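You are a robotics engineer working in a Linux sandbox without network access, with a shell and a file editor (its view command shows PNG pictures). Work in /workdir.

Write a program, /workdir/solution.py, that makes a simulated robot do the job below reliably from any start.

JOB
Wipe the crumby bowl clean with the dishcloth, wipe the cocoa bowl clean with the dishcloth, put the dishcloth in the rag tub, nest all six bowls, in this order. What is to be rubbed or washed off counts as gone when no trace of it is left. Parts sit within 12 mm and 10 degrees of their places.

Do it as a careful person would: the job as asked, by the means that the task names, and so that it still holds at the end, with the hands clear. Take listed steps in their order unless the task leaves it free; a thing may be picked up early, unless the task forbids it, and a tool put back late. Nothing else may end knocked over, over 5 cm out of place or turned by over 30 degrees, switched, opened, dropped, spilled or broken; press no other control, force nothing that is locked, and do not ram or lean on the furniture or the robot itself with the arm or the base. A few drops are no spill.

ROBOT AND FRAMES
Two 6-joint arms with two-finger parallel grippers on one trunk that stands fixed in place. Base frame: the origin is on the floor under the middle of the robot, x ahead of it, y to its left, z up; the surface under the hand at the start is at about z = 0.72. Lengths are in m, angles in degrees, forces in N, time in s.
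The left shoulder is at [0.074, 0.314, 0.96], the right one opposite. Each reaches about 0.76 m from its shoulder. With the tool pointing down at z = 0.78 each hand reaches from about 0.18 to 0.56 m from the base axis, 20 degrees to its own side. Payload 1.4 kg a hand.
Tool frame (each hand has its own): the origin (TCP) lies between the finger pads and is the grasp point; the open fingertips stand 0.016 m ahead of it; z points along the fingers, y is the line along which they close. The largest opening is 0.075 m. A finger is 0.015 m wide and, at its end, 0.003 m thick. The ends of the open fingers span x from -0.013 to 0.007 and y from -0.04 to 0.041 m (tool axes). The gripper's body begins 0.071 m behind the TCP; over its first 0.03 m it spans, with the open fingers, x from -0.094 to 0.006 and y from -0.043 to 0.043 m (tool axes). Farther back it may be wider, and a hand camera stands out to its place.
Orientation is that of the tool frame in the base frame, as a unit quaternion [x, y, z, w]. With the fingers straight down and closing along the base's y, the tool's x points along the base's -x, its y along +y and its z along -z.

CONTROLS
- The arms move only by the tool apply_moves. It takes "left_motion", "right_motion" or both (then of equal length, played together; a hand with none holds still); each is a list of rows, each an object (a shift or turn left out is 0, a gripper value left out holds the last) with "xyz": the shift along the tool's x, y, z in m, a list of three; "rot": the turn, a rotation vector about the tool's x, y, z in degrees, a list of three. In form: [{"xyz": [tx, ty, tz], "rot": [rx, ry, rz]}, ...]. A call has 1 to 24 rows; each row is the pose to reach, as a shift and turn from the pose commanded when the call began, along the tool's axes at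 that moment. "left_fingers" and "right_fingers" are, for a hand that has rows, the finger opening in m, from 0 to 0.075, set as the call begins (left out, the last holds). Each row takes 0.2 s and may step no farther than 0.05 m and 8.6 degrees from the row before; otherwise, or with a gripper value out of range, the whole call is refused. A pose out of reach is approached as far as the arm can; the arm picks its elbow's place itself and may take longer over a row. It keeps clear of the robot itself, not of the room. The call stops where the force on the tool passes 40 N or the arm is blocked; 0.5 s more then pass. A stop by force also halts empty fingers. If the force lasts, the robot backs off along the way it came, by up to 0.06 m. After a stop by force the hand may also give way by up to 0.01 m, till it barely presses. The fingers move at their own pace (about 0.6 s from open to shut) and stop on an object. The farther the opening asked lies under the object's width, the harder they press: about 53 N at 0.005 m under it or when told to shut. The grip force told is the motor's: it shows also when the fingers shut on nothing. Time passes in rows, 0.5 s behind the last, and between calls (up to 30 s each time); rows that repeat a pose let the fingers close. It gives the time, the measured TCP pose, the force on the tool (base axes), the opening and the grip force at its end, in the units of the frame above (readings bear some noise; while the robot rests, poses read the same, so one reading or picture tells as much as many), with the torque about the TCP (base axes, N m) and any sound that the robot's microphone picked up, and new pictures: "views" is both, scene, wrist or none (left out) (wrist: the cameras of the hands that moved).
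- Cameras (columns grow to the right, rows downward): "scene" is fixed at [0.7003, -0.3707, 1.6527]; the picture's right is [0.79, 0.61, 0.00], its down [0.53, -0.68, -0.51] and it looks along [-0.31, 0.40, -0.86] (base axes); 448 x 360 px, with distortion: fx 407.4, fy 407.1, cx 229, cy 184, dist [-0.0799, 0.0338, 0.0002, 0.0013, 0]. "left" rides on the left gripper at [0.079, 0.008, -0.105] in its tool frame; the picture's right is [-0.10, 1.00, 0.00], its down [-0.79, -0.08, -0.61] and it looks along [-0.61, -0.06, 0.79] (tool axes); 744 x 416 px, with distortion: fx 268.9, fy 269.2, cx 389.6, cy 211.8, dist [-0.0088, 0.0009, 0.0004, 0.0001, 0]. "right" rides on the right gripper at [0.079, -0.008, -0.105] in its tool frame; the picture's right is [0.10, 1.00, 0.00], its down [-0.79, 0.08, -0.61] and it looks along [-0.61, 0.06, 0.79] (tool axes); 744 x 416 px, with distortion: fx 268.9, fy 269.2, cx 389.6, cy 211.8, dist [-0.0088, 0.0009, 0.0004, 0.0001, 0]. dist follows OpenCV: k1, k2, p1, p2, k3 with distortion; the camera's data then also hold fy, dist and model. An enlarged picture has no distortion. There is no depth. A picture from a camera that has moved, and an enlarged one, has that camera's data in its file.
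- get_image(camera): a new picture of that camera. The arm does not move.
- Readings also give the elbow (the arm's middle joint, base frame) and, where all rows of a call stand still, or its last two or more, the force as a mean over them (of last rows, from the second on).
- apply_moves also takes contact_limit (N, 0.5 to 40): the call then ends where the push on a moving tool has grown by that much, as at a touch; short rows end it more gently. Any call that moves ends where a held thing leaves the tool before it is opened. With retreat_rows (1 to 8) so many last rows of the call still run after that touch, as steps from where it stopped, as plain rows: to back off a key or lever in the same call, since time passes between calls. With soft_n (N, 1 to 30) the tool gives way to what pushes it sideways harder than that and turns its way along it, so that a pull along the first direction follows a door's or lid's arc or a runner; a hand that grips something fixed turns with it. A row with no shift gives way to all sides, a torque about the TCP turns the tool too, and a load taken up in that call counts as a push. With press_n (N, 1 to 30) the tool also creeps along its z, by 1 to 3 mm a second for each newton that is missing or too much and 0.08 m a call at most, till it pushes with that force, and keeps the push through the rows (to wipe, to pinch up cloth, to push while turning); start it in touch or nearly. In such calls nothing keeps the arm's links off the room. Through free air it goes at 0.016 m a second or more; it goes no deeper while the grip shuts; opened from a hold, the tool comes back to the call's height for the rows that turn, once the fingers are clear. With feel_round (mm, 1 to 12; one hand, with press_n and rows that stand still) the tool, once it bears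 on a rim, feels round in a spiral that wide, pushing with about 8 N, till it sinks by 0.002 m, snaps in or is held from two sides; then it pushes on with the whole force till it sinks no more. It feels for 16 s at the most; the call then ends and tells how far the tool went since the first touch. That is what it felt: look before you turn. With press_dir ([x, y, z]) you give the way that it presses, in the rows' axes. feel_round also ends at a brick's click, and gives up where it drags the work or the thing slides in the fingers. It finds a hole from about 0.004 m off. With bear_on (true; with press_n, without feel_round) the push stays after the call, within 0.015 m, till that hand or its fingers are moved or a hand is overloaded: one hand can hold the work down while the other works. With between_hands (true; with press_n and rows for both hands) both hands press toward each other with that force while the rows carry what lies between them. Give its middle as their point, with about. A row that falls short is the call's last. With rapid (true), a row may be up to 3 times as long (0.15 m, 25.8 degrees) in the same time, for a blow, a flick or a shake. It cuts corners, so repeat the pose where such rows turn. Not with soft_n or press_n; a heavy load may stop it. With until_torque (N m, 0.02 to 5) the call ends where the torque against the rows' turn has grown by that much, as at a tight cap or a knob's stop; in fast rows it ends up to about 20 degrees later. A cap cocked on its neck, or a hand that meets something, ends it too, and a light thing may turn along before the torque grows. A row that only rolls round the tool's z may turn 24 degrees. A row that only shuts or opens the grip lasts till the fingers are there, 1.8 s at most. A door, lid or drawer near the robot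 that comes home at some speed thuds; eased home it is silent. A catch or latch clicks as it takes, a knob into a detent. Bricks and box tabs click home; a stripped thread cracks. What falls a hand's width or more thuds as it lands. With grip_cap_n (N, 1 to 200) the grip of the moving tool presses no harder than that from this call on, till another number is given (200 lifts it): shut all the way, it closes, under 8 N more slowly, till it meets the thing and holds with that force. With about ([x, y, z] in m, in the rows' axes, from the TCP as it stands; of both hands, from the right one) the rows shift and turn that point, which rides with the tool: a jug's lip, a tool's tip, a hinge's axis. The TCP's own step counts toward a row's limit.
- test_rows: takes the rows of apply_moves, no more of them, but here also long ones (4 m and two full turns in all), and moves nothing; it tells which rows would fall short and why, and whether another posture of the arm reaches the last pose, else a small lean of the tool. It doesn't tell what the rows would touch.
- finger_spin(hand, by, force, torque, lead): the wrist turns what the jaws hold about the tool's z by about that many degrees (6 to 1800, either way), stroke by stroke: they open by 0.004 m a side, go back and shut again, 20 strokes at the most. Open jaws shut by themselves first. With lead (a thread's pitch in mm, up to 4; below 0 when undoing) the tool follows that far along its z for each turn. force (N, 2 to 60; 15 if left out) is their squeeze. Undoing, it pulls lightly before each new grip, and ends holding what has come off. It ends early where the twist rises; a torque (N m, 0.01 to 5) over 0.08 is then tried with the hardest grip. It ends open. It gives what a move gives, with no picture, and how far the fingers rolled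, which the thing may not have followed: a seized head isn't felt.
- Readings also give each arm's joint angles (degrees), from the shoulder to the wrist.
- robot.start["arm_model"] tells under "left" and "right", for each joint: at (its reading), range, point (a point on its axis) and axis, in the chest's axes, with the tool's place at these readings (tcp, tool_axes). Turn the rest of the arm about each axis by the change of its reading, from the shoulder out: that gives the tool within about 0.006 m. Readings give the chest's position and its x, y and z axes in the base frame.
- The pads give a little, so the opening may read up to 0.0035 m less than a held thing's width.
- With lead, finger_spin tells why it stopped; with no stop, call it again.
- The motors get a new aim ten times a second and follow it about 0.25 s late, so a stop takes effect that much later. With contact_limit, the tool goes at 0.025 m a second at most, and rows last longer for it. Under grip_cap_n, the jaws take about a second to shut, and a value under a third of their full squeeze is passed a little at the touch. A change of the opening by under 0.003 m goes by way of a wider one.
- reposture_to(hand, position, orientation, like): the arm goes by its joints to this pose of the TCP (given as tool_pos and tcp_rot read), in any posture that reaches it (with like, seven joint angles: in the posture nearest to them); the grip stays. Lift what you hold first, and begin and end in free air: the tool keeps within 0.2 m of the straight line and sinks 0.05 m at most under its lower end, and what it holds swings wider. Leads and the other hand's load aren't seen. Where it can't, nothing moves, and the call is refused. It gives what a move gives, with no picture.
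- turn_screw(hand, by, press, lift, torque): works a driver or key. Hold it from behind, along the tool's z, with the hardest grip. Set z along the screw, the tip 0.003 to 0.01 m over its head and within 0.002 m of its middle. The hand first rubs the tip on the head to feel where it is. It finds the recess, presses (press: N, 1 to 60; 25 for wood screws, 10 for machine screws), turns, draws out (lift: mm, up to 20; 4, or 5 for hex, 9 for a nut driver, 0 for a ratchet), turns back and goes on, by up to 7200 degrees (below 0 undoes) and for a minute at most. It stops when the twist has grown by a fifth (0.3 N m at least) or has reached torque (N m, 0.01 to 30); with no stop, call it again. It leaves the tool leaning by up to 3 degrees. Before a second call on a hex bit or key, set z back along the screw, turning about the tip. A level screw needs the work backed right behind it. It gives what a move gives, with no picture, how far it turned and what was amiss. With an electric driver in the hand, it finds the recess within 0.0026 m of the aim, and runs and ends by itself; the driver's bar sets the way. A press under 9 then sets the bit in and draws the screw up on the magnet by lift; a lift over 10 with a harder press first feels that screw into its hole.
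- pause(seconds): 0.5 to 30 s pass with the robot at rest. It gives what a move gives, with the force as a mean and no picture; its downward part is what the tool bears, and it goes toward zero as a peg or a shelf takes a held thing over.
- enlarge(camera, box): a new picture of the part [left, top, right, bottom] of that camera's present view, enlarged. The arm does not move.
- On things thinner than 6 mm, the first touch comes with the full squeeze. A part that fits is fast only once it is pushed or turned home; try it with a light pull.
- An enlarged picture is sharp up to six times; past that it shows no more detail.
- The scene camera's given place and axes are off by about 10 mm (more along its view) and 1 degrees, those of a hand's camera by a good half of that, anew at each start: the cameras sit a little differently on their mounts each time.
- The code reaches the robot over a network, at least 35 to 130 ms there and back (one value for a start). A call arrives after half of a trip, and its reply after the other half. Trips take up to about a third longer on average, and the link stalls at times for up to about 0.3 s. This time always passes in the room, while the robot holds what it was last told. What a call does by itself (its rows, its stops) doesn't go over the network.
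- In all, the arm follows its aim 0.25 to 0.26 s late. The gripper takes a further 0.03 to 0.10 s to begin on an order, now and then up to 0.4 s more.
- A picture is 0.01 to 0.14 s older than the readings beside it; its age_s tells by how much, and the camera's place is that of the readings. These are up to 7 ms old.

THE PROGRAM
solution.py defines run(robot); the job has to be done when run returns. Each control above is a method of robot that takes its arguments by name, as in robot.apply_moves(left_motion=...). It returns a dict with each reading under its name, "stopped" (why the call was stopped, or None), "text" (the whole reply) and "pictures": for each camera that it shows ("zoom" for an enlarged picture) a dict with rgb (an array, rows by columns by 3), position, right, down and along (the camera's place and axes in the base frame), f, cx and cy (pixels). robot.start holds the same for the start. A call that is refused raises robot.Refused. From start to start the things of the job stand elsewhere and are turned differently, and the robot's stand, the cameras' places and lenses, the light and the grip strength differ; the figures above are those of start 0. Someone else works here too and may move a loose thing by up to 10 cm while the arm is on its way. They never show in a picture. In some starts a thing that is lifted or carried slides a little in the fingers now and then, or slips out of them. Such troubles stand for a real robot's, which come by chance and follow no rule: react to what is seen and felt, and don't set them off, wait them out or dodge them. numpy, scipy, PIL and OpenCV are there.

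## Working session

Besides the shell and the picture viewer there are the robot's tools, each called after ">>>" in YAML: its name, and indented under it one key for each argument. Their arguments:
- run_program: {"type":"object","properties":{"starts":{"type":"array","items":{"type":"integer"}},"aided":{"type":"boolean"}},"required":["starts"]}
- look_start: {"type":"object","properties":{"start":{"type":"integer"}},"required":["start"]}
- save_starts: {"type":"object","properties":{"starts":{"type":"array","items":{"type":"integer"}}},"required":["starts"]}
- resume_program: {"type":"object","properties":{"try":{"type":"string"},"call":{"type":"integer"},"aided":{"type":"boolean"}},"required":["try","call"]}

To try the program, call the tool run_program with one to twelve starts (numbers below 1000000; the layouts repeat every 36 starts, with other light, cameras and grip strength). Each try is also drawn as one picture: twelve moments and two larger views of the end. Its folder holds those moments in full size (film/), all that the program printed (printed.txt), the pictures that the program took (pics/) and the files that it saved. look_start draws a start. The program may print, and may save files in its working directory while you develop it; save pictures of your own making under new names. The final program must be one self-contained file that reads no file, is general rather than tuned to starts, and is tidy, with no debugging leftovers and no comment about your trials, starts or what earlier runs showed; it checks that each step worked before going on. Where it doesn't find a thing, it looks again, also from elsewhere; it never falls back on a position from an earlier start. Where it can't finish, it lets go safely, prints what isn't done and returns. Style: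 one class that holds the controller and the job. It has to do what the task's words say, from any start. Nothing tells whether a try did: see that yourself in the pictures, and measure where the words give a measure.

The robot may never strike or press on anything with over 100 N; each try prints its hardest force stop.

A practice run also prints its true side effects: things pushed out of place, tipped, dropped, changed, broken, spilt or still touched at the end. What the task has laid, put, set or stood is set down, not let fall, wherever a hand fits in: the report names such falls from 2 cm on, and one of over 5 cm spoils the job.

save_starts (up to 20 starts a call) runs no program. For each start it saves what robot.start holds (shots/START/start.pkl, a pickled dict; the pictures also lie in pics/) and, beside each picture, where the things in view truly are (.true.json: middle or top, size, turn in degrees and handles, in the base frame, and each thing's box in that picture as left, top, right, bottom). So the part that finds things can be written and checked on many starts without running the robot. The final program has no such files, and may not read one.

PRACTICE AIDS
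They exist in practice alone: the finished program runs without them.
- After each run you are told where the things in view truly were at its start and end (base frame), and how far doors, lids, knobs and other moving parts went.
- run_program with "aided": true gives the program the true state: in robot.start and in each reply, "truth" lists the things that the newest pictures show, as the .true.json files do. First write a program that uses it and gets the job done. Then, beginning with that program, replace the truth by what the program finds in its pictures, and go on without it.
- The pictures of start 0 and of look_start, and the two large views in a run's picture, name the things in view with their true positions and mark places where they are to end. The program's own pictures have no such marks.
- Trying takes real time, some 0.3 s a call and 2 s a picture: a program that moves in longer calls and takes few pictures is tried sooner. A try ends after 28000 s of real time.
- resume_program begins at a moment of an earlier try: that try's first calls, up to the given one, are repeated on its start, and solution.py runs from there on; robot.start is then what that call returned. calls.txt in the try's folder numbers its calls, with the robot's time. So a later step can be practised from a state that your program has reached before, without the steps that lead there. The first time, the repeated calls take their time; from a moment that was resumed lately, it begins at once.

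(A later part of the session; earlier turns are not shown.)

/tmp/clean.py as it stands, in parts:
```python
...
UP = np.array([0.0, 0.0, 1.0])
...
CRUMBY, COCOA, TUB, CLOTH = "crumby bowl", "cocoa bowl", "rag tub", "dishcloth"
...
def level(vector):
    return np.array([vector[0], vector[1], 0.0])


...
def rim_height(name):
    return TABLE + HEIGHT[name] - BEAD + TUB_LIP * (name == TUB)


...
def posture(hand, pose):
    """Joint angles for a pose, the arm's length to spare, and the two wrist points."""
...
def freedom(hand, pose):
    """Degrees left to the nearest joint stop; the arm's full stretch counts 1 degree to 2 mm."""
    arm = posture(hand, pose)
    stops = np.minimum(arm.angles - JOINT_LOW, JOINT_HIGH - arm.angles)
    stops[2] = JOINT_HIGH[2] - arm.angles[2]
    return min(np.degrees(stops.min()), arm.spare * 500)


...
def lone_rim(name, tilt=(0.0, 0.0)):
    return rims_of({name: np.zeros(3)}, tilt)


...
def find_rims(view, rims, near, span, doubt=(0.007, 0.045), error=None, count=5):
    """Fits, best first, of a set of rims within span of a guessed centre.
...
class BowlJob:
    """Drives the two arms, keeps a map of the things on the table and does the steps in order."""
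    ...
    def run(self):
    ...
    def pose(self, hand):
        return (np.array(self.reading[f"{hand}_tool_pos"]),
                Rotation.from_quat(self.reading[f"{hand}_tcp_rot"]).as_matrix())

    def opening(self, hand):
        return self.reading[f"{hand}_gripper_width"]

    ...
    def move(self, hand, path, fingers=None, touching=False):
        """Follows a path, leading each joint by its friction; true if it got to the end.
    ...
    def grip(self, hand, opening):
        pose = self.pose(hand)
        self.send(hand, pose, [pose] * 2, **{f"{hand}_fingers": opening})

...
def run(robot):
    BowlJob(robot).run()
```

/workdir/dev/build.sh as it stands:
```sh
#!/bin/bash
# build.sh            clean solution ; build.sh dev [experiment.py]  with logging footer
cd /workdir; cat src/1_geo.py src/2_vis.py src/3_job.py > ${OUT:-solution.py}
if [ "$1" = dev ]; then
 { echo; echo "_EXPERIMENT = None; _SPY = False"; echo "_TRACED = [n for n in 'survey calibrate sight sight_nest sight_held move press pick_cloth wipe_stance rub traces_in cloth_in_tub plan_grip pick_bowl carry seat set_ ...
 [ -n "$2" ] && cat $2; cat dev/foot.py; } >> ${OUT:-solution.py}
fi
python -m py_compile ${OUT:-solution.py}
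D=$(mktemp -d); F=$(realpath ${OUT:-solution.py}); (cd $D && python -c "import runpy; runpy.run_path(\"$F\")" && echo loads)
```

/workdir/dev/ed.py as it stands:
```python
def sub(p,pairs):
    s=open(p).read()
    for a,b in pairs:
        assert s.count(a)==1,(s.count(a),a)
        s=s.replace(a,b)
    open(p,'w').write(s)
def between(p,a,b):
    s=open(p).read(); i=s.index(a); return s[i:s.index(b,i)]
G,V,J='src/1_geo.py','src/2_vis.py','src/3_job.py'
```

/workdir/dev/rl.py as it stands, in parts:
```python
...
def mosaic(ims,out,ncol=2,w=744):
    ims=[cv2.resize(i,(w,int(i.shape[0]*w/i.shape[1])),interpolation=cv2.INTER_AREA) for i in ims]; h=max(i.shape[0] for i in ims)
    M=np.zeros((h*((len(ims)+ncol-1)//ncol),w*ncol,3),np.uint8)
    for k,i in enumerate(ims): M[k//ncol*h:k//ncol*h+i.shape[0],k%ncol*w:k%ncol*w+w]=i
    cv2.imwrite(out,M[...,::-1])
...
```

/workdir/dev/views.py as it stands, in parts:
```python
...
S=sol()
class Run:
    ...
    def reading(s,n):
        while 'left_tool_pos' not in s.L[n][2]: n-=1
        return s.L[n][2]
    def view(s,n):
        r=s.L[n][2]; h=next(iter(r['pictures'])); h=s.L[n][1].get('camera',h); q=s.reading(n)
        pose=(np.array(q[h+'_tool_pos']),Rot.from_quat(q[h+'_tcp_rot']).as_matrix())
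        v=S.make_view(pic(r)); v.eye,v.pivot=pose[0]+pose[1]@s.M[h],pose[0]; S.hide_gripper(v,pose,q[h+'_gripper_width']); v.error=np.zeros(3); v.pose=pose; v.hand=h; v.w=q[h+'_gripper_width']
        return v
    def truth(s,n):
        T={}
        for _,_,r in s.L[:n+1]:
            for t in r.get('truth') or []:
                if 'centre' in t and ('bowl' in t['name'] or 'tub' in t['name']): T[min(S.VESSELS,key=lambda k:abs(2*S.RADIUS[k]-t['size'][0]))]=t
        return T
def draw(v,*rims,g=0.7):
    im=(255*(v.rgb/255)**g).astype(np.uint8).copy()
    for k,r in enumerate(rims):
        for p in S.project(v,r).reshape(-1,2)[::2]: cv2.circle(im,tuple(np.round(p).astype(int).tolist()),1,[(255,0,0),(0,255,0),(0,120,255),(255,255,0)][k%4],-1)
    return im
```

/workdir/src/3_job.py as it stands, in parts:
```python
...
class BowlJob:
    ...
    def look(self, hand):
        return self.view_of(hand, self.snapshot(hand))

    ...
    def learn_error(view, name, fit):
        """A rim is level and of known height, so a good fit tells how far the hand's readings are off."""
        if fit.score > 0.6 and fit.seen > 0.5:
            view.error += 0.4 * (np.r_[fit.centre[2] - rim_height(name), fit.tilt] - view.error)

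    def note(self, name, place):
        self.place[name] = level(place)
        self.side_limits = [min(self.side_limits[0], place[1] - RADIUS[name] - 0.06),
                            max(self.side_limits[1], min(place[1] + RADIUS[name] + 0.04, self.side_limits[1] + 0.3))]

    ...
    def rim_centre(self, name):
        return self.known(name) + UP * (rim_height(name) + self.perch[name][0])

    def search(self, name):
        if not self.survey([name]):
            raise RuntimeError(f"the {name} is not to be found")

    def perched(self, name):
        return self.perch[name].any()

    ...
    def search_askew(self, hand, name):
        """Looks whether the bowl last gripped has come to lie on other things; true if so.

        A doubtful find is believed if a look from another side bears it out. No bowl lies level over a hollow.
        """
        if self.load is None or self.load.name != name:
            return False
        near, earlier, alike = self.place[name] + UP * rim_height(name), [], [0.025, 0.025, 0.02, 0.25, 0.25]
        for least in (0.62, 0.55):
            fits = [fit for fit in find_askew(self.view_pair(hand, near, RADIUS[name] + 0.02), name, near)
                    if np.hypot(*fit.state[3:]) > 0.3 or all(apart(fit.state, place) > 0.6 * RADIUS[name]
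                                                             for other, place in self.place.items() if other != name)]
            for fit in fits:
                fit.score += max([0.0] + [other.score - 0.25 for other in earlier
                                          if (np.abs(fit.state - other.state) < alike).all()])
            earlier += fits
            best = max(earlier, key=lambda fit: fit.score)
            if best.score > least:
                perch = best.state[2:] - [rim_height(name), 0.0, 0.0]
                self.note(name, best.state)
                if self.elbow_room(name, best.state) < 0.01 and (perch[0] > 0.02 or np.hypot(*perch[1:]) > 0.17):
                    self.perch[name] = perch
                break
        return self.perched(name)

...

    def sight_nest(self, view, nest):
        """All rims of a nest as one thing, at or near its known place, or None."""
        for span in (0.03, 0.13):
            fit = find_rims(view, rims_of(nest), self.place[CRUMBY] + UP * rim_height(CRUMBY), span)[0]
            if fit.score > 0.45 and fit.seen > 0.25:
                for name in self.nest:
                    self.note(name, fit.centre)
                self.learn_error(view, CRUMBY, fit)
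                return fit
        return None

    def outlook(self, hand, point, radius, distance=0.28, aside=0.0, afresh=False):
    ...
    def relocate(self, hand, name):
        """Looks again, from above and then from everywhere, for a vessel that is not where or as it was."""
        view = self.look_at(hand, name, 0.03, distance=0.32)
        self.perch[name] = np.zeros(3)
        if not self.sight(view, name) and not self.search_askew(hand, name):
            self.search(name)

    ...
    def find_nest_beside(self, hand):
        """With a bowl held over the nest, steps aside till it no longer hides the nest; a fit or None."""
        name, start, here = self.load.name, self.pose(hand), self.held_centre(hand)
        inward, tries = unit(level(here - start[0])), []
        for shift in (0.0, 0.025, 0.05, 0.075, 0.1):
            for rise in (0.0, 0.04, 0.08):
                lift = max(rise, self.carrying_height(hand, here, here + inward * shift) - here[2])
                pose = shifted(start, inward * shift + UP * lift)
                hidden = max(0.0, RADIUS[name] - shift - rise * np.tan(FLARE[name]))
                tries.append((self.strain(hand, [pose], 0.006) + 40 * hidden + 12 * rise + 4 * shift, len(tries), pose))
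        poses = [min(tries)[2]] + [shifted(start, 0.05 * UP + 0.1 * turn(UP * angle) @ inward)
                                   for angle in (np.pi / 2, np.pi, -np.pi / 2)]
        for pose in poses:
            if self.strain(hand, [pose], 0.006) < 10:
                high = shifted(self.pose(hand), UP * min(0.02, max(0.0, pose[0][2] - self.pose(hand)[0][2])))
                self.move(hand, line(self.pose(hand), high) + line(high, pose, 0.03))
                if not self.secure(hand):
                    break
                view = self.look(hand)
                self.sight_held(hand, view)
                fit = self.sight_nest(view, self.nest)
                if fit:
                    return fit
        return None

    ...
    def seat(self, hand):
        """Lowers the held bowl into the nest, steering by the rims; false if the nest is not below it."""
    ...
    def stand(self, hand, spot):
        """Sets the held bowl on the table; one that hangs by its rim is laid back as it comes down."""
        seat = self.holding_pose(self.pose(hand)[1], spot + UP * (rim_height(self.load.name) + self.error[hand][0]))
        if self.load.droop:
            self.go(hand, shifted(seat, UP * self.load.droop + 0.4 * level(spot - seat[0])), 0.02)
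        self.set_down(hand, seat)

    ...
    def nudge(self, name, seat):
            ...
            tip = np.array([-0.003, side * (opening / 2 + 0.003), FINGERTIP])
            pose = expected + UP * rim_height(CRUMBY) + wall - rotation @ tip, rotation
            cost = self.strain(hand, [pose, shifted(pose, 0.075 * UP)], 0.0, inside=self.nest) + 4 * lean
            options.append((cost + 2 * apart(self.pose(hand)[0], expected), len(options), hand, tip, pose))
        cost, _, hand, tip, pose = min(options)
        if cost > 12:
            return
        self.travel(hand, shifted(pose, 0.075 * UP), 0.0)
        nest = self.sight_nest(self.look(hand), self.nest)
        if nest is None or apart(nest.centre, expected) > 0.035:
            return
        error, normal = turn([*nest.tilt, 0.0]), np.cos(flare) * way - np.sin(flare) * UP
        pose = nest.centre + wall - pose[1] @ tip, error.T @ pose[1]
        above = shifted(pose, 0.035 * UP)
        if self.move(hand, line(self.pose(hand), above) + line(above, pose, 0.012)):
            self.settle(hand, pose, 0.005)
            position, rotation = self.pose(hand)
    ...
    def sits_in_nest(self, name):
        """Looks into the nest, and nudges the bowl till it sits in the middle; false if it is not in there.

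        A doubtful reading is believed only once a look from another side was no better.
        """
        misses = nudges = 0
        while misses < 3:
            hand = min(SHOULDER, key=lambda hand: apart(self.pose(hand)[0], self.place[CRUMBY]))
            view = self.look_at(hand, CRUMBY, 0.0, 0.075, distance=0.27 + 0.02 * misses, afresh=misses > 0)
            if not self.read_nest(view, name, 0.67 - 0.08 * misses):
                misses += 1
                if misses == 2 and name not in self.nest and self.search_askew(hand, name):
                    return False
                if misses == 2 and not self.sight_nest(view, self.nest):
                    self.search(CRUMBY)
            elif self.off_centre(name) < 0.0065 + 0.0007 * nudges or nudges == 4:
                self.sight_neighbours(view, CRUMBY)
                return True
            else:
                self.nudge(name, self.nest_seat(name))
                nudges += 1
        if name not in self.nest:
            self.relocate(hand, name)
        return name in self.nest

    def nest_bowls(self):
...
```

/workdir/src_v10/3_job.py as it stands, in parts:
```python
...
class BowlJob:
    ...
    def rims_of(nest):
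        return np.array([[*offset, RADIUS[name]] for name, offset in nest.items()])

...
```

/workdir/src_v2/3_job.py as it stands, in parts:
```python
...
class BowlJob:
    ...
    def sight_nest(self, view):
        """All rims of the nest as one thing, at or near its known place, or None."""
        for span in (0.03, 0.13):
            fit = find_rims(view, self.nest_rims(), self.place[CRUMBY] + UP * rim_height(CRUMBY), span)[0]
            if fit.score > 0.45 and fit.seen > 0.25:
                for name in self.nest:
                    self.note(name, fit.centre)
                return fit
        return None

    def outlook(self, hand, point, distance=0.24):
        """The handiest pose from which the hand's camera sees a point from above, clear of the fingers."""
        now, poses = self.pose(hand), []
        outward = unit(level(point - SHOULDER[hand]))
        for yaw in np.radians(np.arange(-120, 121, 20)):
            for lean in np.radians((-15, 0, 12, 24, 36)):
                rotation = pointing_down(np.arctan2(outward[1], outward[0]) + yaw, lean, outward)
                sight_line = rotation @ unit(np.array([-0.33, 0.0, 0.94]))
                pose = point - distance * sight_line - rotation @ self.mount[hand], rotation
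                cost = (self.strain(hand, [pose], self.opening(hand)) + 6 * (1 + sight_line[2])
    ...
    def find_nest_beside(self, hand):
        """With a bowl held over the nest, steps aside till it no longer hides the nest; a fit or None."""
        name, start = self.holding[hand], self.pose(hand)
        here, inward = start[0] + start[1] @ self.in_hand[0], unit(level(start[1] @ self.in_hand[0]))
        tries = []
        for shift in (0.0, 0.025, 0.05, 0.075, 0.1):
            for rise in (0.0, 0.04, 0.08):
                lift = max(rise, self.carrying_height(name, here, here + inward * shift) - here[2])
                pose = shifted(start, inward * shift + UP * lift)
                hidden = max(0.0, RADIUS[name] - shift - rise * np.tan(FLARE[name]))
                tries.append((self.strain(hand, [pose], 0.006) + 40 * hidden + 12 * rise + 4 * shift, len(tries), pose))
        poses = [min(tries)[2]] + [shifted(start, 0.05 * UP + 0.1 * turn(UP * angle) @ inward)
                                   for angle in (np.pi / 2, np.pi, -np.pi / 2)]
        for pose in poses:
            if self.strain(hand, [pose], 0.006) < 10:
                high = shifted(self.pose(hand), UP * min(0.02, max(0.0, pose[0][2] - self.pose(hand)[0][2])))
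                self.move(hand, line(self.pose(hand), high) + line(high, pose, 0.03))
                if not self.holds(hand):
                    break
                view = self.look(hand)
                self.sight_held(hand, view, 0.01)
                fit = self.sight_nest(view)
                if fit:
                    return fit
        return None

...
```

```bash
cd /workdir && PYTHONPATH=dev python - <<'E'
from ed import *
sub(J,[('''        """All rims of a nest as one thing, at or near its known place, or None."""
        for span in (0.03, 0.13):
            fit = find_rims(view, rims_of(nest), self.place[CRUMBY] + UP * rim_height(CRUMBY), span)[0]
            if fit.score > 0.45 and fit.seen > 0.25:
                for name in self.nest:
                    self.note(name, fit.centre)
                self.learn_error(view, CRUMBY, fit)
                return fit
        return None
''','''        """All rims of the nest as one thing, at or near its known place, or None.

        A weak fit gives way to a clearly better one at another height, as a stretched arm reads it, or farther off.
        """
        best, near = None, self.rim_centre(CRUMBY)
        for span, doubt in ((0.03, 0.007), (0.03, 0.02), (0.13, 0.007)):
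            fit = find_rims(view, rims_of(self.nest), near, span, (doubt, 0.045))[0]
            worth = fit.score - 8 * (doubt - 0.007)
            if worth > least + 0.05 * bool(best) and fit.seen > 0.25:
                best, least = fit, worth
            if least > 0.6:
                break
        if best:
            for name in self.nest:
                self.note(name, best.centre)
            self.learn_error(view, CRUMBY, best)
        return best
'''),
('def sight_nest(self, view, nest):','def sight_nest(self, view, least=0.45):'),
('fit = self.sight_nest(view, self.nest)','fit = self.sight_nest(view)'),
('nest = self.sight_nest(self.look(hand), self.nest)','nest = self.sight_nest(self.look(hand), least=0.54)'),
('''                if misses == 2 and name not in self.nest and self.search_askew(hand, name):
                    return False
                if misses == 2 and not self.sight_nest(view, self.nest):
                    self.search(CRUMBY)
''','''                if misses == 2 and not self.sight_nest(view):
                    self.search(CRUMBY)
                if misses == 2 and self.search_askew(hand, name):
                    break
'''),
('''        if name not in self.nest:
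            self.relocate(hand, name)
        return name in self.nest
''','''        self.nest.pop(name, None)
        if not self.perched(name):
            self.relocate(hand, name)
        return False
'''),
('for least in (0.62, 0.55):','for least in (0.62, 0.52):'),
('0.4 * level(spot - seat[0])), 0.02)','0.4 * level(spot - seat[0])), 0.012)'),
])
E
grep -n "sight_nest" src/3_job.py dev/fake.py; grep -h "search crumby" runs/0[23]*/dbg.txt | head; grep -B12 "search crumby" runs/037_start236/dbg.txt | grep -v " move " | cut -c1-200
```

```text
src/3_job.py:385:    def sight_nest(self, view, least=0.45):
src/3_job.py:959:                fit = self.sight_nest(view)
src/3_job.py:1099:        nest = self.sight_nest(self.look(hand), least=0.54)
src/3_job.py:1140:                if misses == 2 and not self.sight_nest(view):
dev/fake.py:65:    def sight_nest(s,v,nest):
43-52 t122 search crumby bowl -> None 
170-179 t273 search crumby bowl -> None 
29-38 t60 search crumby bowl -> None 
19-25 t45 nudge crumby bowl -> None TRUE [0.483, -0.004] 
27-27 t47 sight crumby bowl -> None  E-3,2.1,-5.7
29-29 t48 sight crumby bowl -> None  E-3,2.1,-5.7
29-29 t48 search_askew right crumby bowl -> False perch[0.0, 0.0, 0.0] at[0.464, -0.013, 0.0] TRUE[0.483, -0.004, 0.75] t0 
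29-38 t60 survey -> True rag[-4, -4] sma[-23, -3] dis[8, -21] cru[13, 0] lar[2, -1] coc[-1, -4] med[4, 2] tin[17, -1]
29-38 t60 search crumby bowl -> None 
```

```bash
cd /workdir && export OMP_NUM_THREADS=1 && PYTHONPATH=dev python - <<'E'
from ed import *
sub(J,[('''                if misses == 2 and not self.sight_nest(view):
                    self.search(CRUMBY)
                if misses == 2 and self.search_askew(hand, name):
                    break
''','''                lost = misses == 2 and not self.sight_nest(view)
                if misses == 2 and self.search_askew(hand, name):
                    break
                if lost:
                    self.search(CRUMBY)
''')])
E
sed -n 60,72p dev/fake.py; sed -i 's/def sight_nest(s,v,nest):/def sight_nest(s,v,least=0):/' dev/fake.py
cat > /tmp/t2.py <<'E'
import sys; sys.path.insert(0,'dev')
from views import *
R=Run('037_start236'); ims=[]
for n in (27,29):
    v=R.view(n); v.error=np.array([-.003,.037,-.1]); T=np.array([.483,-.004,S.rim_height(S.CRUMBY)])
    F=S.find_rims(v,S.lone_rim(S.CRUMBY),T,0.03,(.02,.09))
    for f in F[:2]: print(n,f"{f.score:.2f} v{f.seen:.2f}",np.round((f.centre-T)*1000),np.degrees(f.tilt).round(1))
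    for f in S.find_rims(v,S.lone_rim(S.CRUMBY),T-[.019,.009,0],0.03)[:2]: print('  ',n,f"{f.score:.2f} v{f.seen:.2f}",np.round((f.centre-T)*1000),np.degrees(f.tilt).round(1))
    ims.append(draw(v,F[0].rim))
mosaic(ims,'dev/a.png',2,744)
E
python /tmp/t2.py;  head -30 runs/037_start236/dbg.txt | grep -v " move " | cut -c1-200
```

```text
    def things_in(s,v): return [(0.9,n,p) for n,p in s.robot.T.items()]
    def fit(s,n,p): return NS(centre=S.level(p)+S.UP*S.rim_height(n),tilt=np.zeros(2),normal=S.UP,score=.9,seen=.9)
    def sight(s,v,n,**k):
        if s.robot.where().split('>')[-1] in ('pick_bowl','hover_over'): s.robot.disturb(n)
        s.note(n,s.robot.T[n]); return s.fit(n,s.robot.T[n])
    def sight_nest(s,v,nest):
        if 'find_nest_beside' in s.robot.where(): s.robot.disturb(S.CRUMBY,0.25)
        for n in s.nest: s.note(n,s.robot.T[S.CRUMBY]); s.robot.T[n]=s.robot.T[S.CRUMBY]
        return s.fit(S.CRUMBY,s.robot.T[S.CRUMBY])
    def read_nest(s,v,n,least):
        s.nest[n]=s.nest_seat(n)+(0 if n in s.nest else 0.009*S.heading(np.random.uniform(0,7))); s.place[n]=s.place[S.CRUMBY]; return True
    def nudge(s,n,seat):
        c=s.robot.calls; super().nudge(n,seat); s.robot.ev.append('nN'[n==S.CRUMBY] if s.robot.calls>c else 'NONE')
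loads
27 0.08 v0.81 [  9. -17.   1.] [ 0.3 -2.4]
27 -0.00 v0.87 [-10.  48.  24.] [ 4.9 -4.5]
   27 0.02 v0.82 [-0. -5.  2.] [ 2.4 -4.9]
   27 0.02 v0.82 [-0. -6.  3.] [ 2.1 -5. ]
29 0.20 v0.80 [ 71. -13. -31.] [ 2.1 -9.4]
29 0.15 v0.74 [ 43. -61. -19.] [-1.3 -5.1]
   29 0.04 v0.79 [ 21. -25. -13.] [ 0.5 -6.9]
   29 0.04 v0.86 [-38.   4.  -0.] [ 0.4 -5.6]
5-5 t6 calibrate right -> None [79.396, -3.115, -101.265]
10-10 t13 calibrate left -> None [81.926, 7.982, -97.697]
0-19 t33 survey -> True rag[-5, -9] sma[-3, -3] dis[-3, -19] cru[13, 0] lar[3, 1] coc[10, -3] med[-6, 2] tin[14, -3]
19-19 t33 plan_grip large prep bowl -> (left, 1.571, 1, 0.506) 
19-19 t33 plan_grip tiny prep bowl -> (right, 5.498, -1, 0.332) 
21-21 t39 sight_nest -> fit[464.4, -12.5, 761.4] tilt[3.5, -5.2] s0.88 v0.47 err[1.4, -2.5, -16.1] E-3,2.1,-5.7
19-25 t45 nudge crumby bowl -> None TRUE [0.483, -0.004] 
27-27 t47 sight crumby bowl -> None  E-3,2.1,-5.7
29-29 t48 sight crumby bowl -> None  E-3,2.1,-5.7
29-29 t48 search_askew right crumby bowl -> False perch[0.0, 0.0, 0.0] at[0.464, -0.013, 0.0] TRUE[0.483, -0.004, 0.75] t0 
```

View /workdir/dev/a.png

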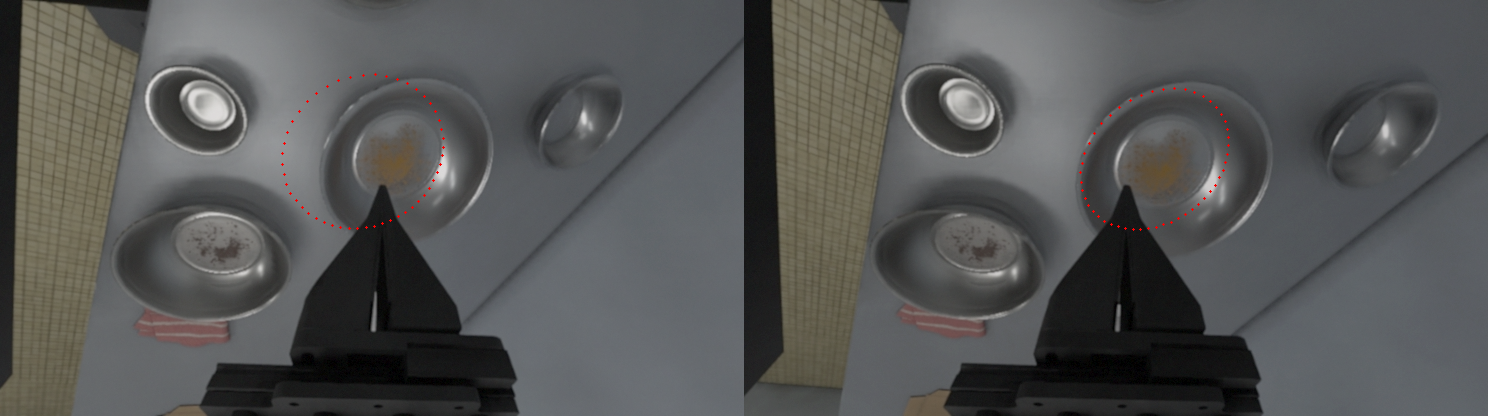

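```bash
cd /workdir && export OMP_NUM_THREADS=1 && cat > /tmp/t2.py <<'E'
import sys; sys.path.insert(0,'dev')
from views import *
R=Run('037_start236'); ims=[]
for n in (27,29):
    v=R.view(n); v.error=np.array([-.003,.037,-.1]); print(v.pose[0],S.freedom(v.hand,v.pose),np.degrees(S.posture(v.hand,v.pose).angles).round(), R.reading(n)[v.hand+'_joint angles'],R.reading(n)[v.hand+'_force'])
    for nm in (S.CRUMBY,S.TINY,S.COCOA):
      T=np.r_[R.truth(n)[nm]['centre'][:2],S.rim_height(nm)]
      F=S.find_rims(v,S.lone_rim(nm),T,0.1,(.03,.09))
      for f in F[:1]: print(n,nm,f"{f.score:.2f} v{f.seen:.2f}",np.round((f.centre-T)*1000),np.degrees(f.tilt).round(1))
E
python /tmp/t2.py; cat runs/0{16,17,19,20,21,22,30,31,32}_*/dbg.txt | grep " sight " | python -c "
import sys,re,numpy as np
R=[]
for l in sys.stdin:
    m=re.search(r's(-?[\d.]+) v([\d.]+) err(\[.*?\])',l)
    if m and 'tub' not in l: R.append(eval(m[3]))
R=np.array(R); print(len(R)); print(np.percentile(R[:,2],[0,.1,1,5,50,95,99,99.9,100]).round())"; cat runs/0{16,17,19,20,21,22,30,31,32}_*/dbg.txt | grep -c " search "
```

```text
loads
[0.4028 0.0292 0.9942] 14.625326329451724 [ 39.  28.  69.  66.  -1. 103.] [39.1, 28.1, 0.0, 69.0, 66.3, 91.1, 103.4] [-4.5, -5.1, -3.6]
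27 crumby bowl 0.61 v0.78 [30.  3. 32.] [-0.1  2.7]
27 tiny prep bowl 0.94 v1.00 [34. 17. 29.] [1.7 0.2]
27 cocoa bowl 0.55 v1.00 [36.  8. 12.] [ 3.5 -1.1]
[0.4018 0.0267 0.9458] 14.459166974195123 [ 39.  35.  68.  69.  -1. 104.] [38.9, 34.8, 0.0, 67.7, 68.4, 91.2, 103.5] [-4.5, -3.1, -3.2]
29 crumby bowl 0.73 v0.76 [21. -2. 16.] [0.6 3. ]
29 tiny prep bowl 0.92 v1.00 [27. 14. 11.] [ 3.2 -0.4]
29 cocoa bowl 0.60 v0.86 [26. 25. 16.] [ 3.5 -1.2]
1921
[-21. -19. -13.  -8.  -0.  10.  15.  20.  24.]
3
```

```bash
cd /workdir && export OMP_NUM_THREADS=1 && for d in runs/0{16,17,19,20,21,22,23,24,25,29,30,31,32}_*; do [ -f $d/dbg.txt ] && n=$(grep -c " pick_cloth " $d/dbg.txt) && [ $n -gt 1 ] && echo $d $n; done; ls -d runs/0{16,17,19,20,21,22,29,30,31,32}_* | wc -l; ls dev/x_*; echo; for d in runs/0{16,17,19,20,21,22,29,30,31,32}_*; do grep -H "put_aside" $d/dbg.txt | cut -c1-80; done; dev/build.sh; python dev/fake.py 0 7 1001 1008 | cut -c1-150
```

```text
82
dev/x_cloth.py
dev/x_drop.py
dev/x_grip.py
dev/x_nest.py
dev/x_slide.py
dev/x_steep.py

runs/019_start108/dbg.txt:156-157 t238 put_aside left -> None 
runs/022_start156/dbg.txt:38-42 t108 put_aside right -> None 
runs/029_start218/dbg.txt:94-98 t188 put_aside right -> None 
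runs/030_start146/dbg.txt:93-103 t176 put_aside right -> None 
runs/031_start243/dbg.txt:186-187 t267 put_aside left -> None 
loads
loads
0 cpu4 t252/49 n168 p66 free3.2  gap20  w20 Lr w0 Lr tub26/0.020 l0 l0 r0 n l0 n l0 n l0 n l0 n 
7 cpu6 t333/50 n214 p78 free5.4  gap19  l0 larg->[0.4  0.39] l0 tiny->[0.55 0.33] r0 crum->[0.42 0.16] w20 Lr w0 Lr tub44/0.032 l0 l0 r0 n l0 n l0 n l
1001 cpu6 t287/51 n181 p69 free6.0  gap21  w14 Lr w0 Lr tub26/0.020 r0 l0 r0 l0 r0 [coco moved [ 0.42 -0.24]] r0 n r0 [larg moved [0.42 0.19]] l0 [cru
1008 cpu7 t361/68 n230 p85 free6.0  gap20  r0 crum->[0.47 0.12] [crum moved [0.54 0.07]] l0 [crum moved [0.48 0.11]] [crum moved [0.55 0.13]] l0 crum-
```

```bash
cd /workdir && cp -r src src_v12a && dev/build.sh dev dev/x_drop.py
```

```text
loads
```

>>> run_program:
  starts: [237,238,239,240,241,242,244,245]
  aided: true

```text
start 237: the program ran to its end; ended at 343 s after 256 calls; force stops 0; side effects: none; picture: runs/038_start237/film.png
truly, at the start (base frame, m): dishcloth middle [0.315, -0.298, 0.725]; crumby bowl middle [0.463, 0.09, 0.75], turned -90.0 degrees; cocoa bowl middle [0.332, -0.11, 0.747], turned -90.0 degrees; rag tub top [0.527, -0.222, 0.724], turned -80.0 degrees; prep bowl middle [0.363, 0.304, 0.745], turned -85.0 degrees; prep bowl middle [0.553, 0.302, 0.743], turned 2.0 degrees; prep bowl middle [0.364, 0.472, 0.74], turned 83.0 degrees; prep bowl middle [0.275, 0.133, 0.738], turned -113.0 degrees; rag tub middle [0.527, -0.222, 0.758], turned -80.0 degrees
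truly, at the end (base frame, m): dishcloth middle [0.315, -0.298, 0.725]; crumby bowl middle [0.46, 0.088, 0.75], turned -88.0 degrees; cocoa bowl middle [0.459, 0.091, 0.749], turned -113.0 degrees; rag tub top [0.527, -0.222, 0.724], turned -80.0 degrees; prep bowl middle [0.458, 0.094, 0.749], turned -91.0 degrees; prep bowl middle [0.458, 0.092, 0.749], turned -15.0 degrees; prep bowl middle [0.457, 0.089, 0.749], turned 40.0 degrees; prep bowl middle [0.461, 0.089, 0.749], turned -99.0 degrees; pastry box lid flap middle [0.42, -0.591, 0.721], turned to 0.0 degrees (shut 90.0, open 0.0); rag tub middle [0.527, -0.222, 0.758], turned -80.0 degrees; pastry box left lid wing middle [0.329, -0.684, 0.721], turned to 0.0 degrees (shut 90.0, open 0.0)
truly, parts that move: pastry box lid flap turns from 90 (shut) to 0 (open) degrees: 0 at the start, 0 to 0 on the way, 0 at the end; pastry box left lid wing turns from 90 (shut) to 0 (open) degrees: 0 at the start, 0 to 0 on the way, 0 at the end
nest True

start 238: the program ran to its end; ended at 278 s after 199 calls; force stops 0; side effects: none; picture: runs/038_start238/film.png
truly, at the start (base frame, m): dishcloth middle [0.315, -0.448, 0.725]; crumby bowl middle [0.463, -0.06, 0.75], turned -90.0 degrees; cocoa bowl middle [0.312, -0.273, 0.747], turned -93.0 degrees; rag tub top [0.537, -0.352, 0.724], turned -59.0 degrees; prep bowl middle [0.308, 0.143, 0.745], turned -84.0 degrees; prep bowl middle [0.519, 0.268, 0.743], turned -43.0 degrees; prep bowl middle [0.341, 0.31, 0.74], turned -83.0 degrees; prep bowl middle [0.283, -0.038, 0.738], turned -71.0 degrees; rag tub middle [0.537, -0.352, 0.758], turned -59.0 degrees; empty tray trolley middle [0.5, 0.77, 0.937], turned 0.0 degrees
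truly, at the end (base frame, m): dishcloth middle [0.315, -0.448, 0.725]; crumby bowl middle [0.487, -0.061, 0.75], turned -91.0 degrees; cocoa bowl middle [0.486, -0.06, 0.749], turned -90.0 degrees; rag tub top [0.537, -0.352, 0.724], turned -59.0 degrees; prep bowl middle [0.485, -0.062, 0.749], turned -87.0 degrees; prep bowl middle [0.487, -0.06, 0.749], turned -83.0 degrees; prep bowl middle [0.485, -0.056, 0.749], turned -130.0 degrees; prep bowl middle [0.485, -0.056, 0.749], turned -68.0 degrees; rag tub middle [0.537, -0.352, 0.758], turned -59.0 degrees
truly, parts that move: pastry box lid flap turns from 90 (shut) to 0 (open) degrees: 0 at the start, 0 to 0 on the way, 0 at the end
nest True

start 239: the program ran to its end; ended at 304 s after 215 calls; force stops 0; side effects: none; picture: runs/038_start239/film.png
truly, at the start (base frame, m): dishcloth middle [0.265, -0.298, 0.725]; crumby bowl middle [0.413, 0.09, 0.75], turned -90.0 degrees; cocoa bowl middle [0.282, -0.11, 0.747], turned -90.0 degrees; prep bowl middle [0.255, 0.286, 0.745], turned -94.0 degrees; prep bowl middle [0.535, 0.41, 0.743], turned 154.0 degrees; prep bowl middle [0.265, 0.464, 0.74], turned 103.0 degrees; prep bowl middle [0.221, 0.111, 0.738], turned -112.0 degrees; rag tub middle [0.522, -0.224, 0.758], turned -105.0 degrees
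truly, at the end (base frame, m): dishcloth middle [0.265, -0.298, 0.725]; crumby bowl middle [0.453, 0.111, 0.75], turned -93.0 degrees; cocoa bowl middle [0.453, 0.114, 0.749], turned -100.0 degrees; prep bowl middle [0.453, 0.111, 0.749], turned -60.0 degrees; prep bowl middle [0.45, 0.109, 0.749], turned 138.0 degrees; prep bowl middle [0.454, 0.111, 0.749], turned 58.0 degrees; prep bowl middle [0.45, 0.114, 0.749], turned -31.0 degrees; pastry box lid flap middle [0.37, -0.591, 0.721], turned to 0.0 degrees (shut 90.0, open 0.0); rag tub middle [0.522, -0.224, 0.758], turned -105.0 degrees; pastry box left lid wing middle [0.279, -0.684, 0.721], turned to 0.0 degrees (shut 90.0, open 0.0); pastry box lid middle [0.37, -0.686, 0.721], turned to 0.0 degrees (shut 90.0, open 0.0)
truly, parts that move: pastry box lid flap turns from 90 (shut) to 0 (open) degrees: 0 at the start, 0 to 0 on the way, 0 at the end; pastry box left lid wing turns from 90 (shut) to 0 (open) degrees: 0 at the start, 0 to 0 on the way, 0 at the end; pastry box lid turns from 90 (shut) to 0 (open) degrees: 0 at the start, 0 to 0 on the way, 0 at the end
nest True

start 240: the program ran to its end; ended at 811 s after 484 calls; force stops 0; side effects: none; picture: runs/038_start240/film.png
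truly, at the start (base frame, m): dishcloth middle [0.415, -0.248, 0.725]; crumby bowl middle [0.563, 0.14, 0.75], turned -90.0 degrees; cocoa bowl middle [0.42, -0.069, 0.747], turned -87.0 degrees; rag tub top [0.624, -0.142, 0.724], turned -78.0 degrees; prep bowl middle [0.427, 0.365, 0.745], turned -90.0 degrees; prep bowl middle [0.661, 0.399, 0.743], turned 27.0 degrees; prep bowl middle [0.433, 0.538, 0.74], turned 96.0 degrees; prep bowl middle [0.381, 0.201, 0.738], turned -110.0 degrees; rag tub middle [0.624, -0.142, 0.758], turned -78.0 degrees
truly, at the end (base frame, m): dishcloth middle [0.415, -0.248, 0.725]; crumby bowl middle [0.563, 0.139, 0.75], turned -90.0 degrees; cocoa bowl middle [0.565, 0.136, 0.749], turned -98.0 degrees; rag tub top [0.624, -0.142, 0.724], turned -78.0 degrees; prep bowl middle [0.564, 0.137, 0.749], turned -108.0 degrees; prep bowl middle [0.562, 0.142, 0.749], turned 19.0 degrees; prep bowl middle [0.561, 0.145, 0.749], turned 61.0 degrees; prep bowl middle [0.548, 0.145, 0.763], turned -102.0 degrees; pastry box left lid wing middle [0.429, -0.634, 0.721], turned to 0.0 degrees (shut 90.0, open 0.0); pastry box lid flap middle [0.52, -0.541, 0.721], turned to 0.0 degrees (shut 90.0, open 0.0)
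truly, parts that move: pastry box lid flap turns from 90 (shut) to 0 (open) degrees: 0 at the start, 0 to 0 on the way, 0 at the end; pastry box left lid wing turns from 90 (shut) to 0 (open) degrees: 0 at the start, 0 to 0 on the way, 0 at the end
STOP the left hand cannot get where it has to go

start 241: the program ran to its end; ended at 306 s after 208 calls; force stops 0; side effects: none; picture: runs/038_start241/film.png
truly, at the start (base frame, m): dishcloth middle [0.365, -0.398, 0.725]; crumby bowl middle [0.513, -0.01, 0.75], turned -90.0 degrees; cocoa bowl middle [0.382, -0.21, 0.747], turned -90.0 degrees; rag tub top [0.688, -0.268, 0.724], turned -124.0 degrees; prep bowl middle [0.374, 0.197, 0.745], turned -99.0 degrees; prep bowl middle [0.605, 0.248, 0.743], turned 111.0 degrees; prep bowl middle [0.35, 0.383, 0.74], turned 144.0 degrees; prep bowl middle [0.307, -0.05, 0.738], turned -93.0 degrees
truly, at the end (base frame, m): dishcloth middle [0.365, -0.398, 0.725]; crumby bowl middle [0.512, -0.011, 0.75], turned -88.0 degrees; cocoa bowl middle [0.515, -0.011, 0.749], turned -73.0 degrees; rag tub top [0.688, -0.268, 0.724], turned -124.0 degrees; prep bowl middle [0.512, -0.011, 0.749], turned -102.0 degrees; prep bowl middle [0.512, -0.007, 0.749], turned 90.0 degrees; prep bowl middle [0.516, -0.007, 0.749], turned 105.0 degrees; prep bowl middle [0.517, -0.009, 0.749], turned -117.0 degrees
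truly, parts that move: pastry box lid flap turns from 90 (shut) to 0 (open) degrees: 0 at the start, 0 to 0 on the way, 0 at the end
nest True

start 242: the program ran to its end; ended at 408 s after 279 calls; force stops 0; side effects: none; picture: runs/038_start242/film.png
truly, at the start (base frame, m): dishcloth middle [0.365, -0.348, 0.725]; crumby bowl middle [0.513, 0.04, 0.75], turned -90.0 degrees; cocoa bowl middle [0.382, -0.16, 0.747], turned -90.0 degrees; rag tub top [0.665, -0.22, 0.724], turned -78.0 degrees; prep bowl middle [0.352, 0.239, 0.745], turned -93.0 degrees; prep bowl middle [0.552, 0.249, 0.743], turned -89.0 degrees; prep bowl middle [0.598, 0.402, 0.74], turned -91.0 degrees; prep bowl middle [0.323, 0.066, 0.738], turned -89.0 degrees; rag tub middle [0.665, -0.22, 0.758], turned -78.0 degrees
truly, at the end (base frame, m): dishcloth middle [0.365, -0.348, 0.725]; crumby bowl middle [0.597, 0.108, 0.75], turned -75.0 degrees; cocoa bowl middle [0.598, 0.111, 0.749], turned -112.0 degrees; rag tub top [0.665, -0.22, 0.724], turned -78.0 degrees; prep bowl middle [0.601, 0.112, 0.749], turned -95.0 degrees; prep bowl middle [0.599, 0.117, 0.749], turned -72.0 degrees; prep bowl middle [0.595, 0.113, 0.749], turned -114.0 degrees; prep bowl middle [0.598, 0.111, 0.749], turned 107.0 degrees
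truly, parts that move: pastry box lid flap turns from 90 (shut) to 0 (open) degrees: 0 at the start, 0 to 0 on the way, 0 at the end
nest True

start 244: the program ran to its end; ended at 402 s after 255 calls; force stops 0; side effects: none; picture: runs/038_start244/film.png
truly, at the start (base frame, m): dishcloth middle [0.415, -0.398, 0.725]; crumby bowl middle [0.563, -0.01, 0.75], turned -90.0 degrees; cocoa bowl middle [0.426, -0.22, 0.747], turned -91.0 degrees; rag tub top [0.648, -0.264, 0.724], turned -53.0 degrees; prep bowl middle [0.405, 0.211, 0.745], turned -87.0 degrees; prep bowl middle [0.702, 0.217, 0.743], turned 70.0 degrees; prep bowl middle [0.375, 0.385, 0.74], turned -164.0 degrees; prep bowl middle [0.366, -0.056, 0.738], turned -77.0 degrees; rag tub middle [0.648, -0.264, 0.758], turned -53.0 degrees
truly, at the end (base frame, m): dishcloth middle [0.415, -0.398, 0.725]; crumby bowl middle [0.563, -0.009, 0.75], turned -90.0 degrees; cocoa bowl middle [0.564, -0.009, 0.749], turned -82.0 degrees; rag tub top [0.648, -0.264, 0.724], turned -53.0 degrees; prep bowl middle [0.56, -0.006, 0.749], turned -106.0 degrees; prep bowl middle [0.559, -0.007, 0.749], turned 39.0 degrees; prep bowl middle [0.558, -0.005, 0.749], turned 179.0 degrees; prep bowl middle [0.562, -0.003, 0.749], turned -77.0 degrees
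nest True

start 245: the program ran to its end; ended at 517 s after 316 calls; force stops 0; side effects: none; picture: runs/038_start245/film.png
truly, at the start (base frame, m): dishcloth middle [0.365, -0.448, 0.725]; crumby bowl middle [0.513, -0.06, 0.75], turned -90.0 degrees; cocoa bowl middle [0.367, -0.277, 0.747], turned -89.0 degrees; rag tub top [0.616, -0.328, 0.724], turned -120.0 degrees; prep bowl middle [0.361, 0.147, 0.745], turned -83.0 degrees; prep bowl middle [0.613, 0.193, 0.743], turned -23.0 degrees; prep bowl middle [0.357, 0.336, 0.74], turned 156.0 degrees; prep bowl middle [0.306, -0.097, 0.738], turned -94.0 degrees; rag tub middle [0.616, -0.328, 0.758], turned -120.0 degrees; empty tray trolley middle [0.55, 0.77, 0.937], turned 0.0 degrees
truly, at the end (base frame, m): dishcloth middle [0.365, -0.448, 0.725]; crumby bowl middle [0.513, -0.058, 0.75], turned -88.0 degrees; cocoa bowl middle [0.515, -0.055, 0.749], turned -89.0 degrees; rag tub top [0.616, -0.328, 0.724], turned -120.0 degrees; prep bowl middle [0.512, -0.054, 0.749], turned -84.0 degrees; prep bowl middle [0.515, -0.057, 0.749], turned 157.0 degrees; prep bowl middle [0.514, -0.055, 0.749], turned 74.0 degrees; prep bowl middle [0.519, -0.054, 0.749], turned -94.0 degrees
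truly, parts that move: pastry box lid flap turns from 90 (shut) to 0 (open) degrees: 0 at the start, 0 to 0 on the way, 0 at the end
nest True
```

```bash
cd /workdir; sed -n '/DROP tiny/,$p' runs/038_start240/dbg.txt | grep -v " move \|sight_held\|seat_pose\| secure\| transfer\|read_nest" | sed 's/ prep bowl//; s/TRUE \[0.563.*\(\[[^]]*\]t[0-9]*\)$/TRUE \1/' | cut -c1-165 | head -90
```

```text
211 DROP tiny 0.028 [-15.   6.  13.] tilt 65 w 0.0
206-211 t312 carry left -> False 
211-212 t313 put_aside left -> None 
216-216 t323 sight_nest -> fit[561.9, 135.7, 782.1] tilt[1.6, 2.6] s0.80 v0.90 err[-1.1, -3.3, 4.6] E5,1.2,2.5
   ASKEW [0.63, 0.146, 0.805]t46s0.29 [0.581, 0.233, 0.754]t51s0.29
   ASKEW [0.641, 0.171, 0.791]t38s0.39 [0.611, 0.167, 0.811]t36s0.39
216-224 t342 search_askew left tiny -> False perch[0.0, 0.0, 0.0] at[0.536, 0.146, 0.0] TRUE[0.548, 0.145, 0.763] t65 
228-228 t356 sight tiny -> None  E5,1.2,2.5
   ASKEW [0.626, 0.163, 0.801]t39s0.37 [0.541, 0.139, 0.794]t22s0.36
   ASKEW [0.536, 0.139, 0.804]t44s0.30 [0.595, 0.147, 0.807]t36s0.26
228-236 t370 search_askew left tiny -> False perch[0.0, 0.0, 0.0] at[0.536, 0.146, 0.0] TRUE[0.548, 0.145, 0.763] t65 
236-272 t435 survey -> True dis[-2, -16] rag[1, -2] tin[-362, 73] coc[-3, 0] lar[-2, -1] sma[1, -9] med[0, -6] cru[2, 4]
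236-272 t435 search tiny -> None 
226-272 t435 relocate left tiny -> None perch[0.0, 0.0, 0.0] at[0.186, 0.218, 0.0] TRUE[0.548, 0.145, 0.763] t65 
212-272 t435 sits_in_nest tiny -> False [2, -3] [1, -2] [0, 3] [0, 6] TRUE [-15, 6, 13]t65
272-272 t435 plan_grip tiny -> (left, 0.262, 1, 0.332) 
274-274 t440 sight tiny -> None  E0,0.0,0.2
277-277 t442 sight tiny -> None  E0,0.0,0.2
   ASKEW [0.246, 0.143, 0.817]t45s0.05 [0.252, 0.241, 0.79]t40s0.04
   ASKEW [0.278, 0.21, 0.749]t65s0.05 [0.269, 0.27, 0.766]t63s0.03
277-285 t458 search_askew left tiny -> False perch[0.0, 0.0, 0.0] at[0.186, 0.218, 0.0] TRUE[0.548, 0.145, 0.763] t65 
285-321 t522 survey -> True dis[-1, -15] rag[1, -2] tin[-363, 69] coc[-3, 0] lar[-2, -1] sma[1, -9] med[0, -6] cru[10, -9]
285-321 t522 search tiny -> None 
275-321 t522 relocate left tiny -> None perch[0.0, 0.0, 0.0] at[0.185, 0.214, 0.0] TRUE[0.548, 0.145, 0.763] t65 
272-321 t522 pick_bowl tiny left 0.262 1 0.332 -> False 
321-321 t522 plan_grip tiny -> (left, 5.760, -1, 0.454) 
323-323 t526 sight tiny -> None  E2,0.6,0.6
326-326 t529 sight tiny -> None  E2,0.6,0.6
   ASKEW [0.268, 0.229, 0.767]t57s0.34 [0.268, 0.106, 0.776]t57s0.13
   ASKEW [0.195, 0.144, 0.821]t47s0.08 [0.191, 0.256, 0.824]t53s0.05
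326-334 t543 search_askew left tiny -> False perch[0.0, 0.0, 0.0] at[0.185, 0.214, 0.0] TRUE[0.548, 0.145, 0.763] t65 
334-370 t608 survey -> True dis[-2, -13] rag[1, -3] tin[-366, 73] coc[-3, 0] lar[-2, -1] sma[1, -9] med[0, -6] cru[8, -3]
334-370 t608 search tiny -> None 
324-370 t608 relocate left tiny -> None perch[0.0, 0.0, 0.0] at[0.182, 0.218, 0.0] TRUE[0.548, 0.145, 0.763] t65 
321-370 t608 pick_bowl tiny left 5.760 -1 0.454 -> False 
370-370 t608 plan_grip tiny -> (left, 0.262, 1, 0.454) 
372-372 t612 sight tiny -> None  E3,2.0,0.8
375-375 t615 sight tiny -> None  E3,2.0,0.8
   ASKEW [0.278, 0.131, 0.764]t65s0.31 [0.262, 0.283, 0.762]t64s0.07
   ASKEW [0.129, 0.306, 0.81]t11s0.03 [0.203, 0.157, 0.816]t38s-0.01
375-383 t629 search_askew left tiny -> False perch[0.0, 0.0, 0.0] at[0.182, 0.218, 0.0] TRUE[0.548, 0.145, 0.763] t65 
383-419 t692 survey -> True dis[-3, -14] rag[1, -3] tin[-364, 71] coc[-3, 0] lar[-2, -1] sma[1, -9] med[0, -6] cru[10, -7]
383-419 t692 search tiny -> None 
373-419 t692 relocate left tiny -> None perch[0.0, 0.0, 0.0] at[0.184, 0.216, 0.0] TRUE[0.548, 0.145, 0.763] t65 
370-419 t692 pick_bowl tiny left 0.262 1 0.454 -> False 
419-419 t692 plan_grip tiny -> (left, 5.760, -1, 0.332) 
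421-421 t696 sight tiny -> None  E2,1.1,0.7
424-424 t699 sight tiny -> None  E2,1.1,0.7
   ASKEW [0.273, 0.126, 0.772]t65s0.24 [0.27, 0.225, 0.751]t64s0.13
   ASKEW [0.195, 0.153, 0.823]t54s0.12 [0.268, 0.298, 0.769]t51s0.05
424-432 t714 search_askew left tiny -> False perch[0.0, 0.0, 0.0] at[0.184, 0.216, 0.0] TRUE[0.548, 0.145, 0.763] t65 
432-468 t780 survey -> True dis[-1, -15] rag[-1, -21] tin[-381, -375] coc[-3, 0] lar[-2, -1] sma[1, -9] med[0, -6] cru[-1, 2]
432-468 t780 search tiny -> None 
422-468 t780 relocate left tiny -> None perch[0.0, 0.0, 0.0] at[0.167, -0.23, 0.0] TRUE[0.548, 0.145, 0.763] t65 
419-468 t780 pick_bowl tiny left 5.760 -1 0.332 -> False 
468-468 t780 plan_grip tiny -> (left, 0.785, 1, 0.925) 
470-470 t785 sight tiny -> None  E-2,0.9,0.7
473-473 t790 sight tiny -> None  E-2,0.9,0.7
477 !! ['left hand out of reach, approached as far as the arm can: row 3 (row 3: the arm would meet the other arm; short by 0.014 m and 0.0 degrees)']
479 !! ['left hand out of reach, approached as far as the arm can: row 1 (row 1: the arm would meet the other arm; short by 0.02 m and 1.0 degrees)']
480 !! ['left hand out of reach, approached as far as the arm can: row 1 (row 1: the arm would meet the other arm; short by 0.016 m and 1.0 degrees)']
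481 !! ['left hand out of reach, approached as far as the arm can: row 1 (row 1: the arm would meet the other arm; short by 0.027 m and 1.0 degrees)']
482 !! ['left hand out of reach, approached as far as the arm can: row 1 (row 1: the arm would meet the other arm; short by 0.016 m and 1.0 degrees)']
cpu 212
```

```bash
cd /workdir && cat > dev/x_cdrop.py <<'E'
def _cdrop(job):
    """cloth steps only; loses the cloth twice at random moments in the air"""
    g = np.random.default_rng(int(job.robot.start['pictures']['left']['rgb'].sum()) % 100000); move = BowlJob.move
    st = dict(n=0, at=set(g.choice(np.arange(2, 19), 2, replace=False).tolist()))
    def move2(self, hand, path, *a, **k):
        if self.holding[hand] == CLOTH and path[-1][0][2] > 0.79:
            st['n'] += 1
            if st['n'] in st['at']:
                n = int(g.integers(1, len(path) + 1))
                move(self, hand, path[:n], *a, **k)
                self.grip(hand, 0.04); self.grip(hand, 0.04); self.grip(hand, 0.0); self.robot.get_image(camera='scene')
                print(self.robot.n, 'DROP cloth', self.pose(hand)[0], self.robot.truth[CLOTH]['centre'], 'w', self.opening(hand), file=_dbg)
                return False
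        return move(self, hand, path, *a, **k)
    BowlJob.move = move2; BowlJob.nest_bowls = lambda self: True
    job.run()
_EXPERIMENT = _cdrop
E
dev/build.sh dev dev/x_cdrop.py
```

```text
loads
```

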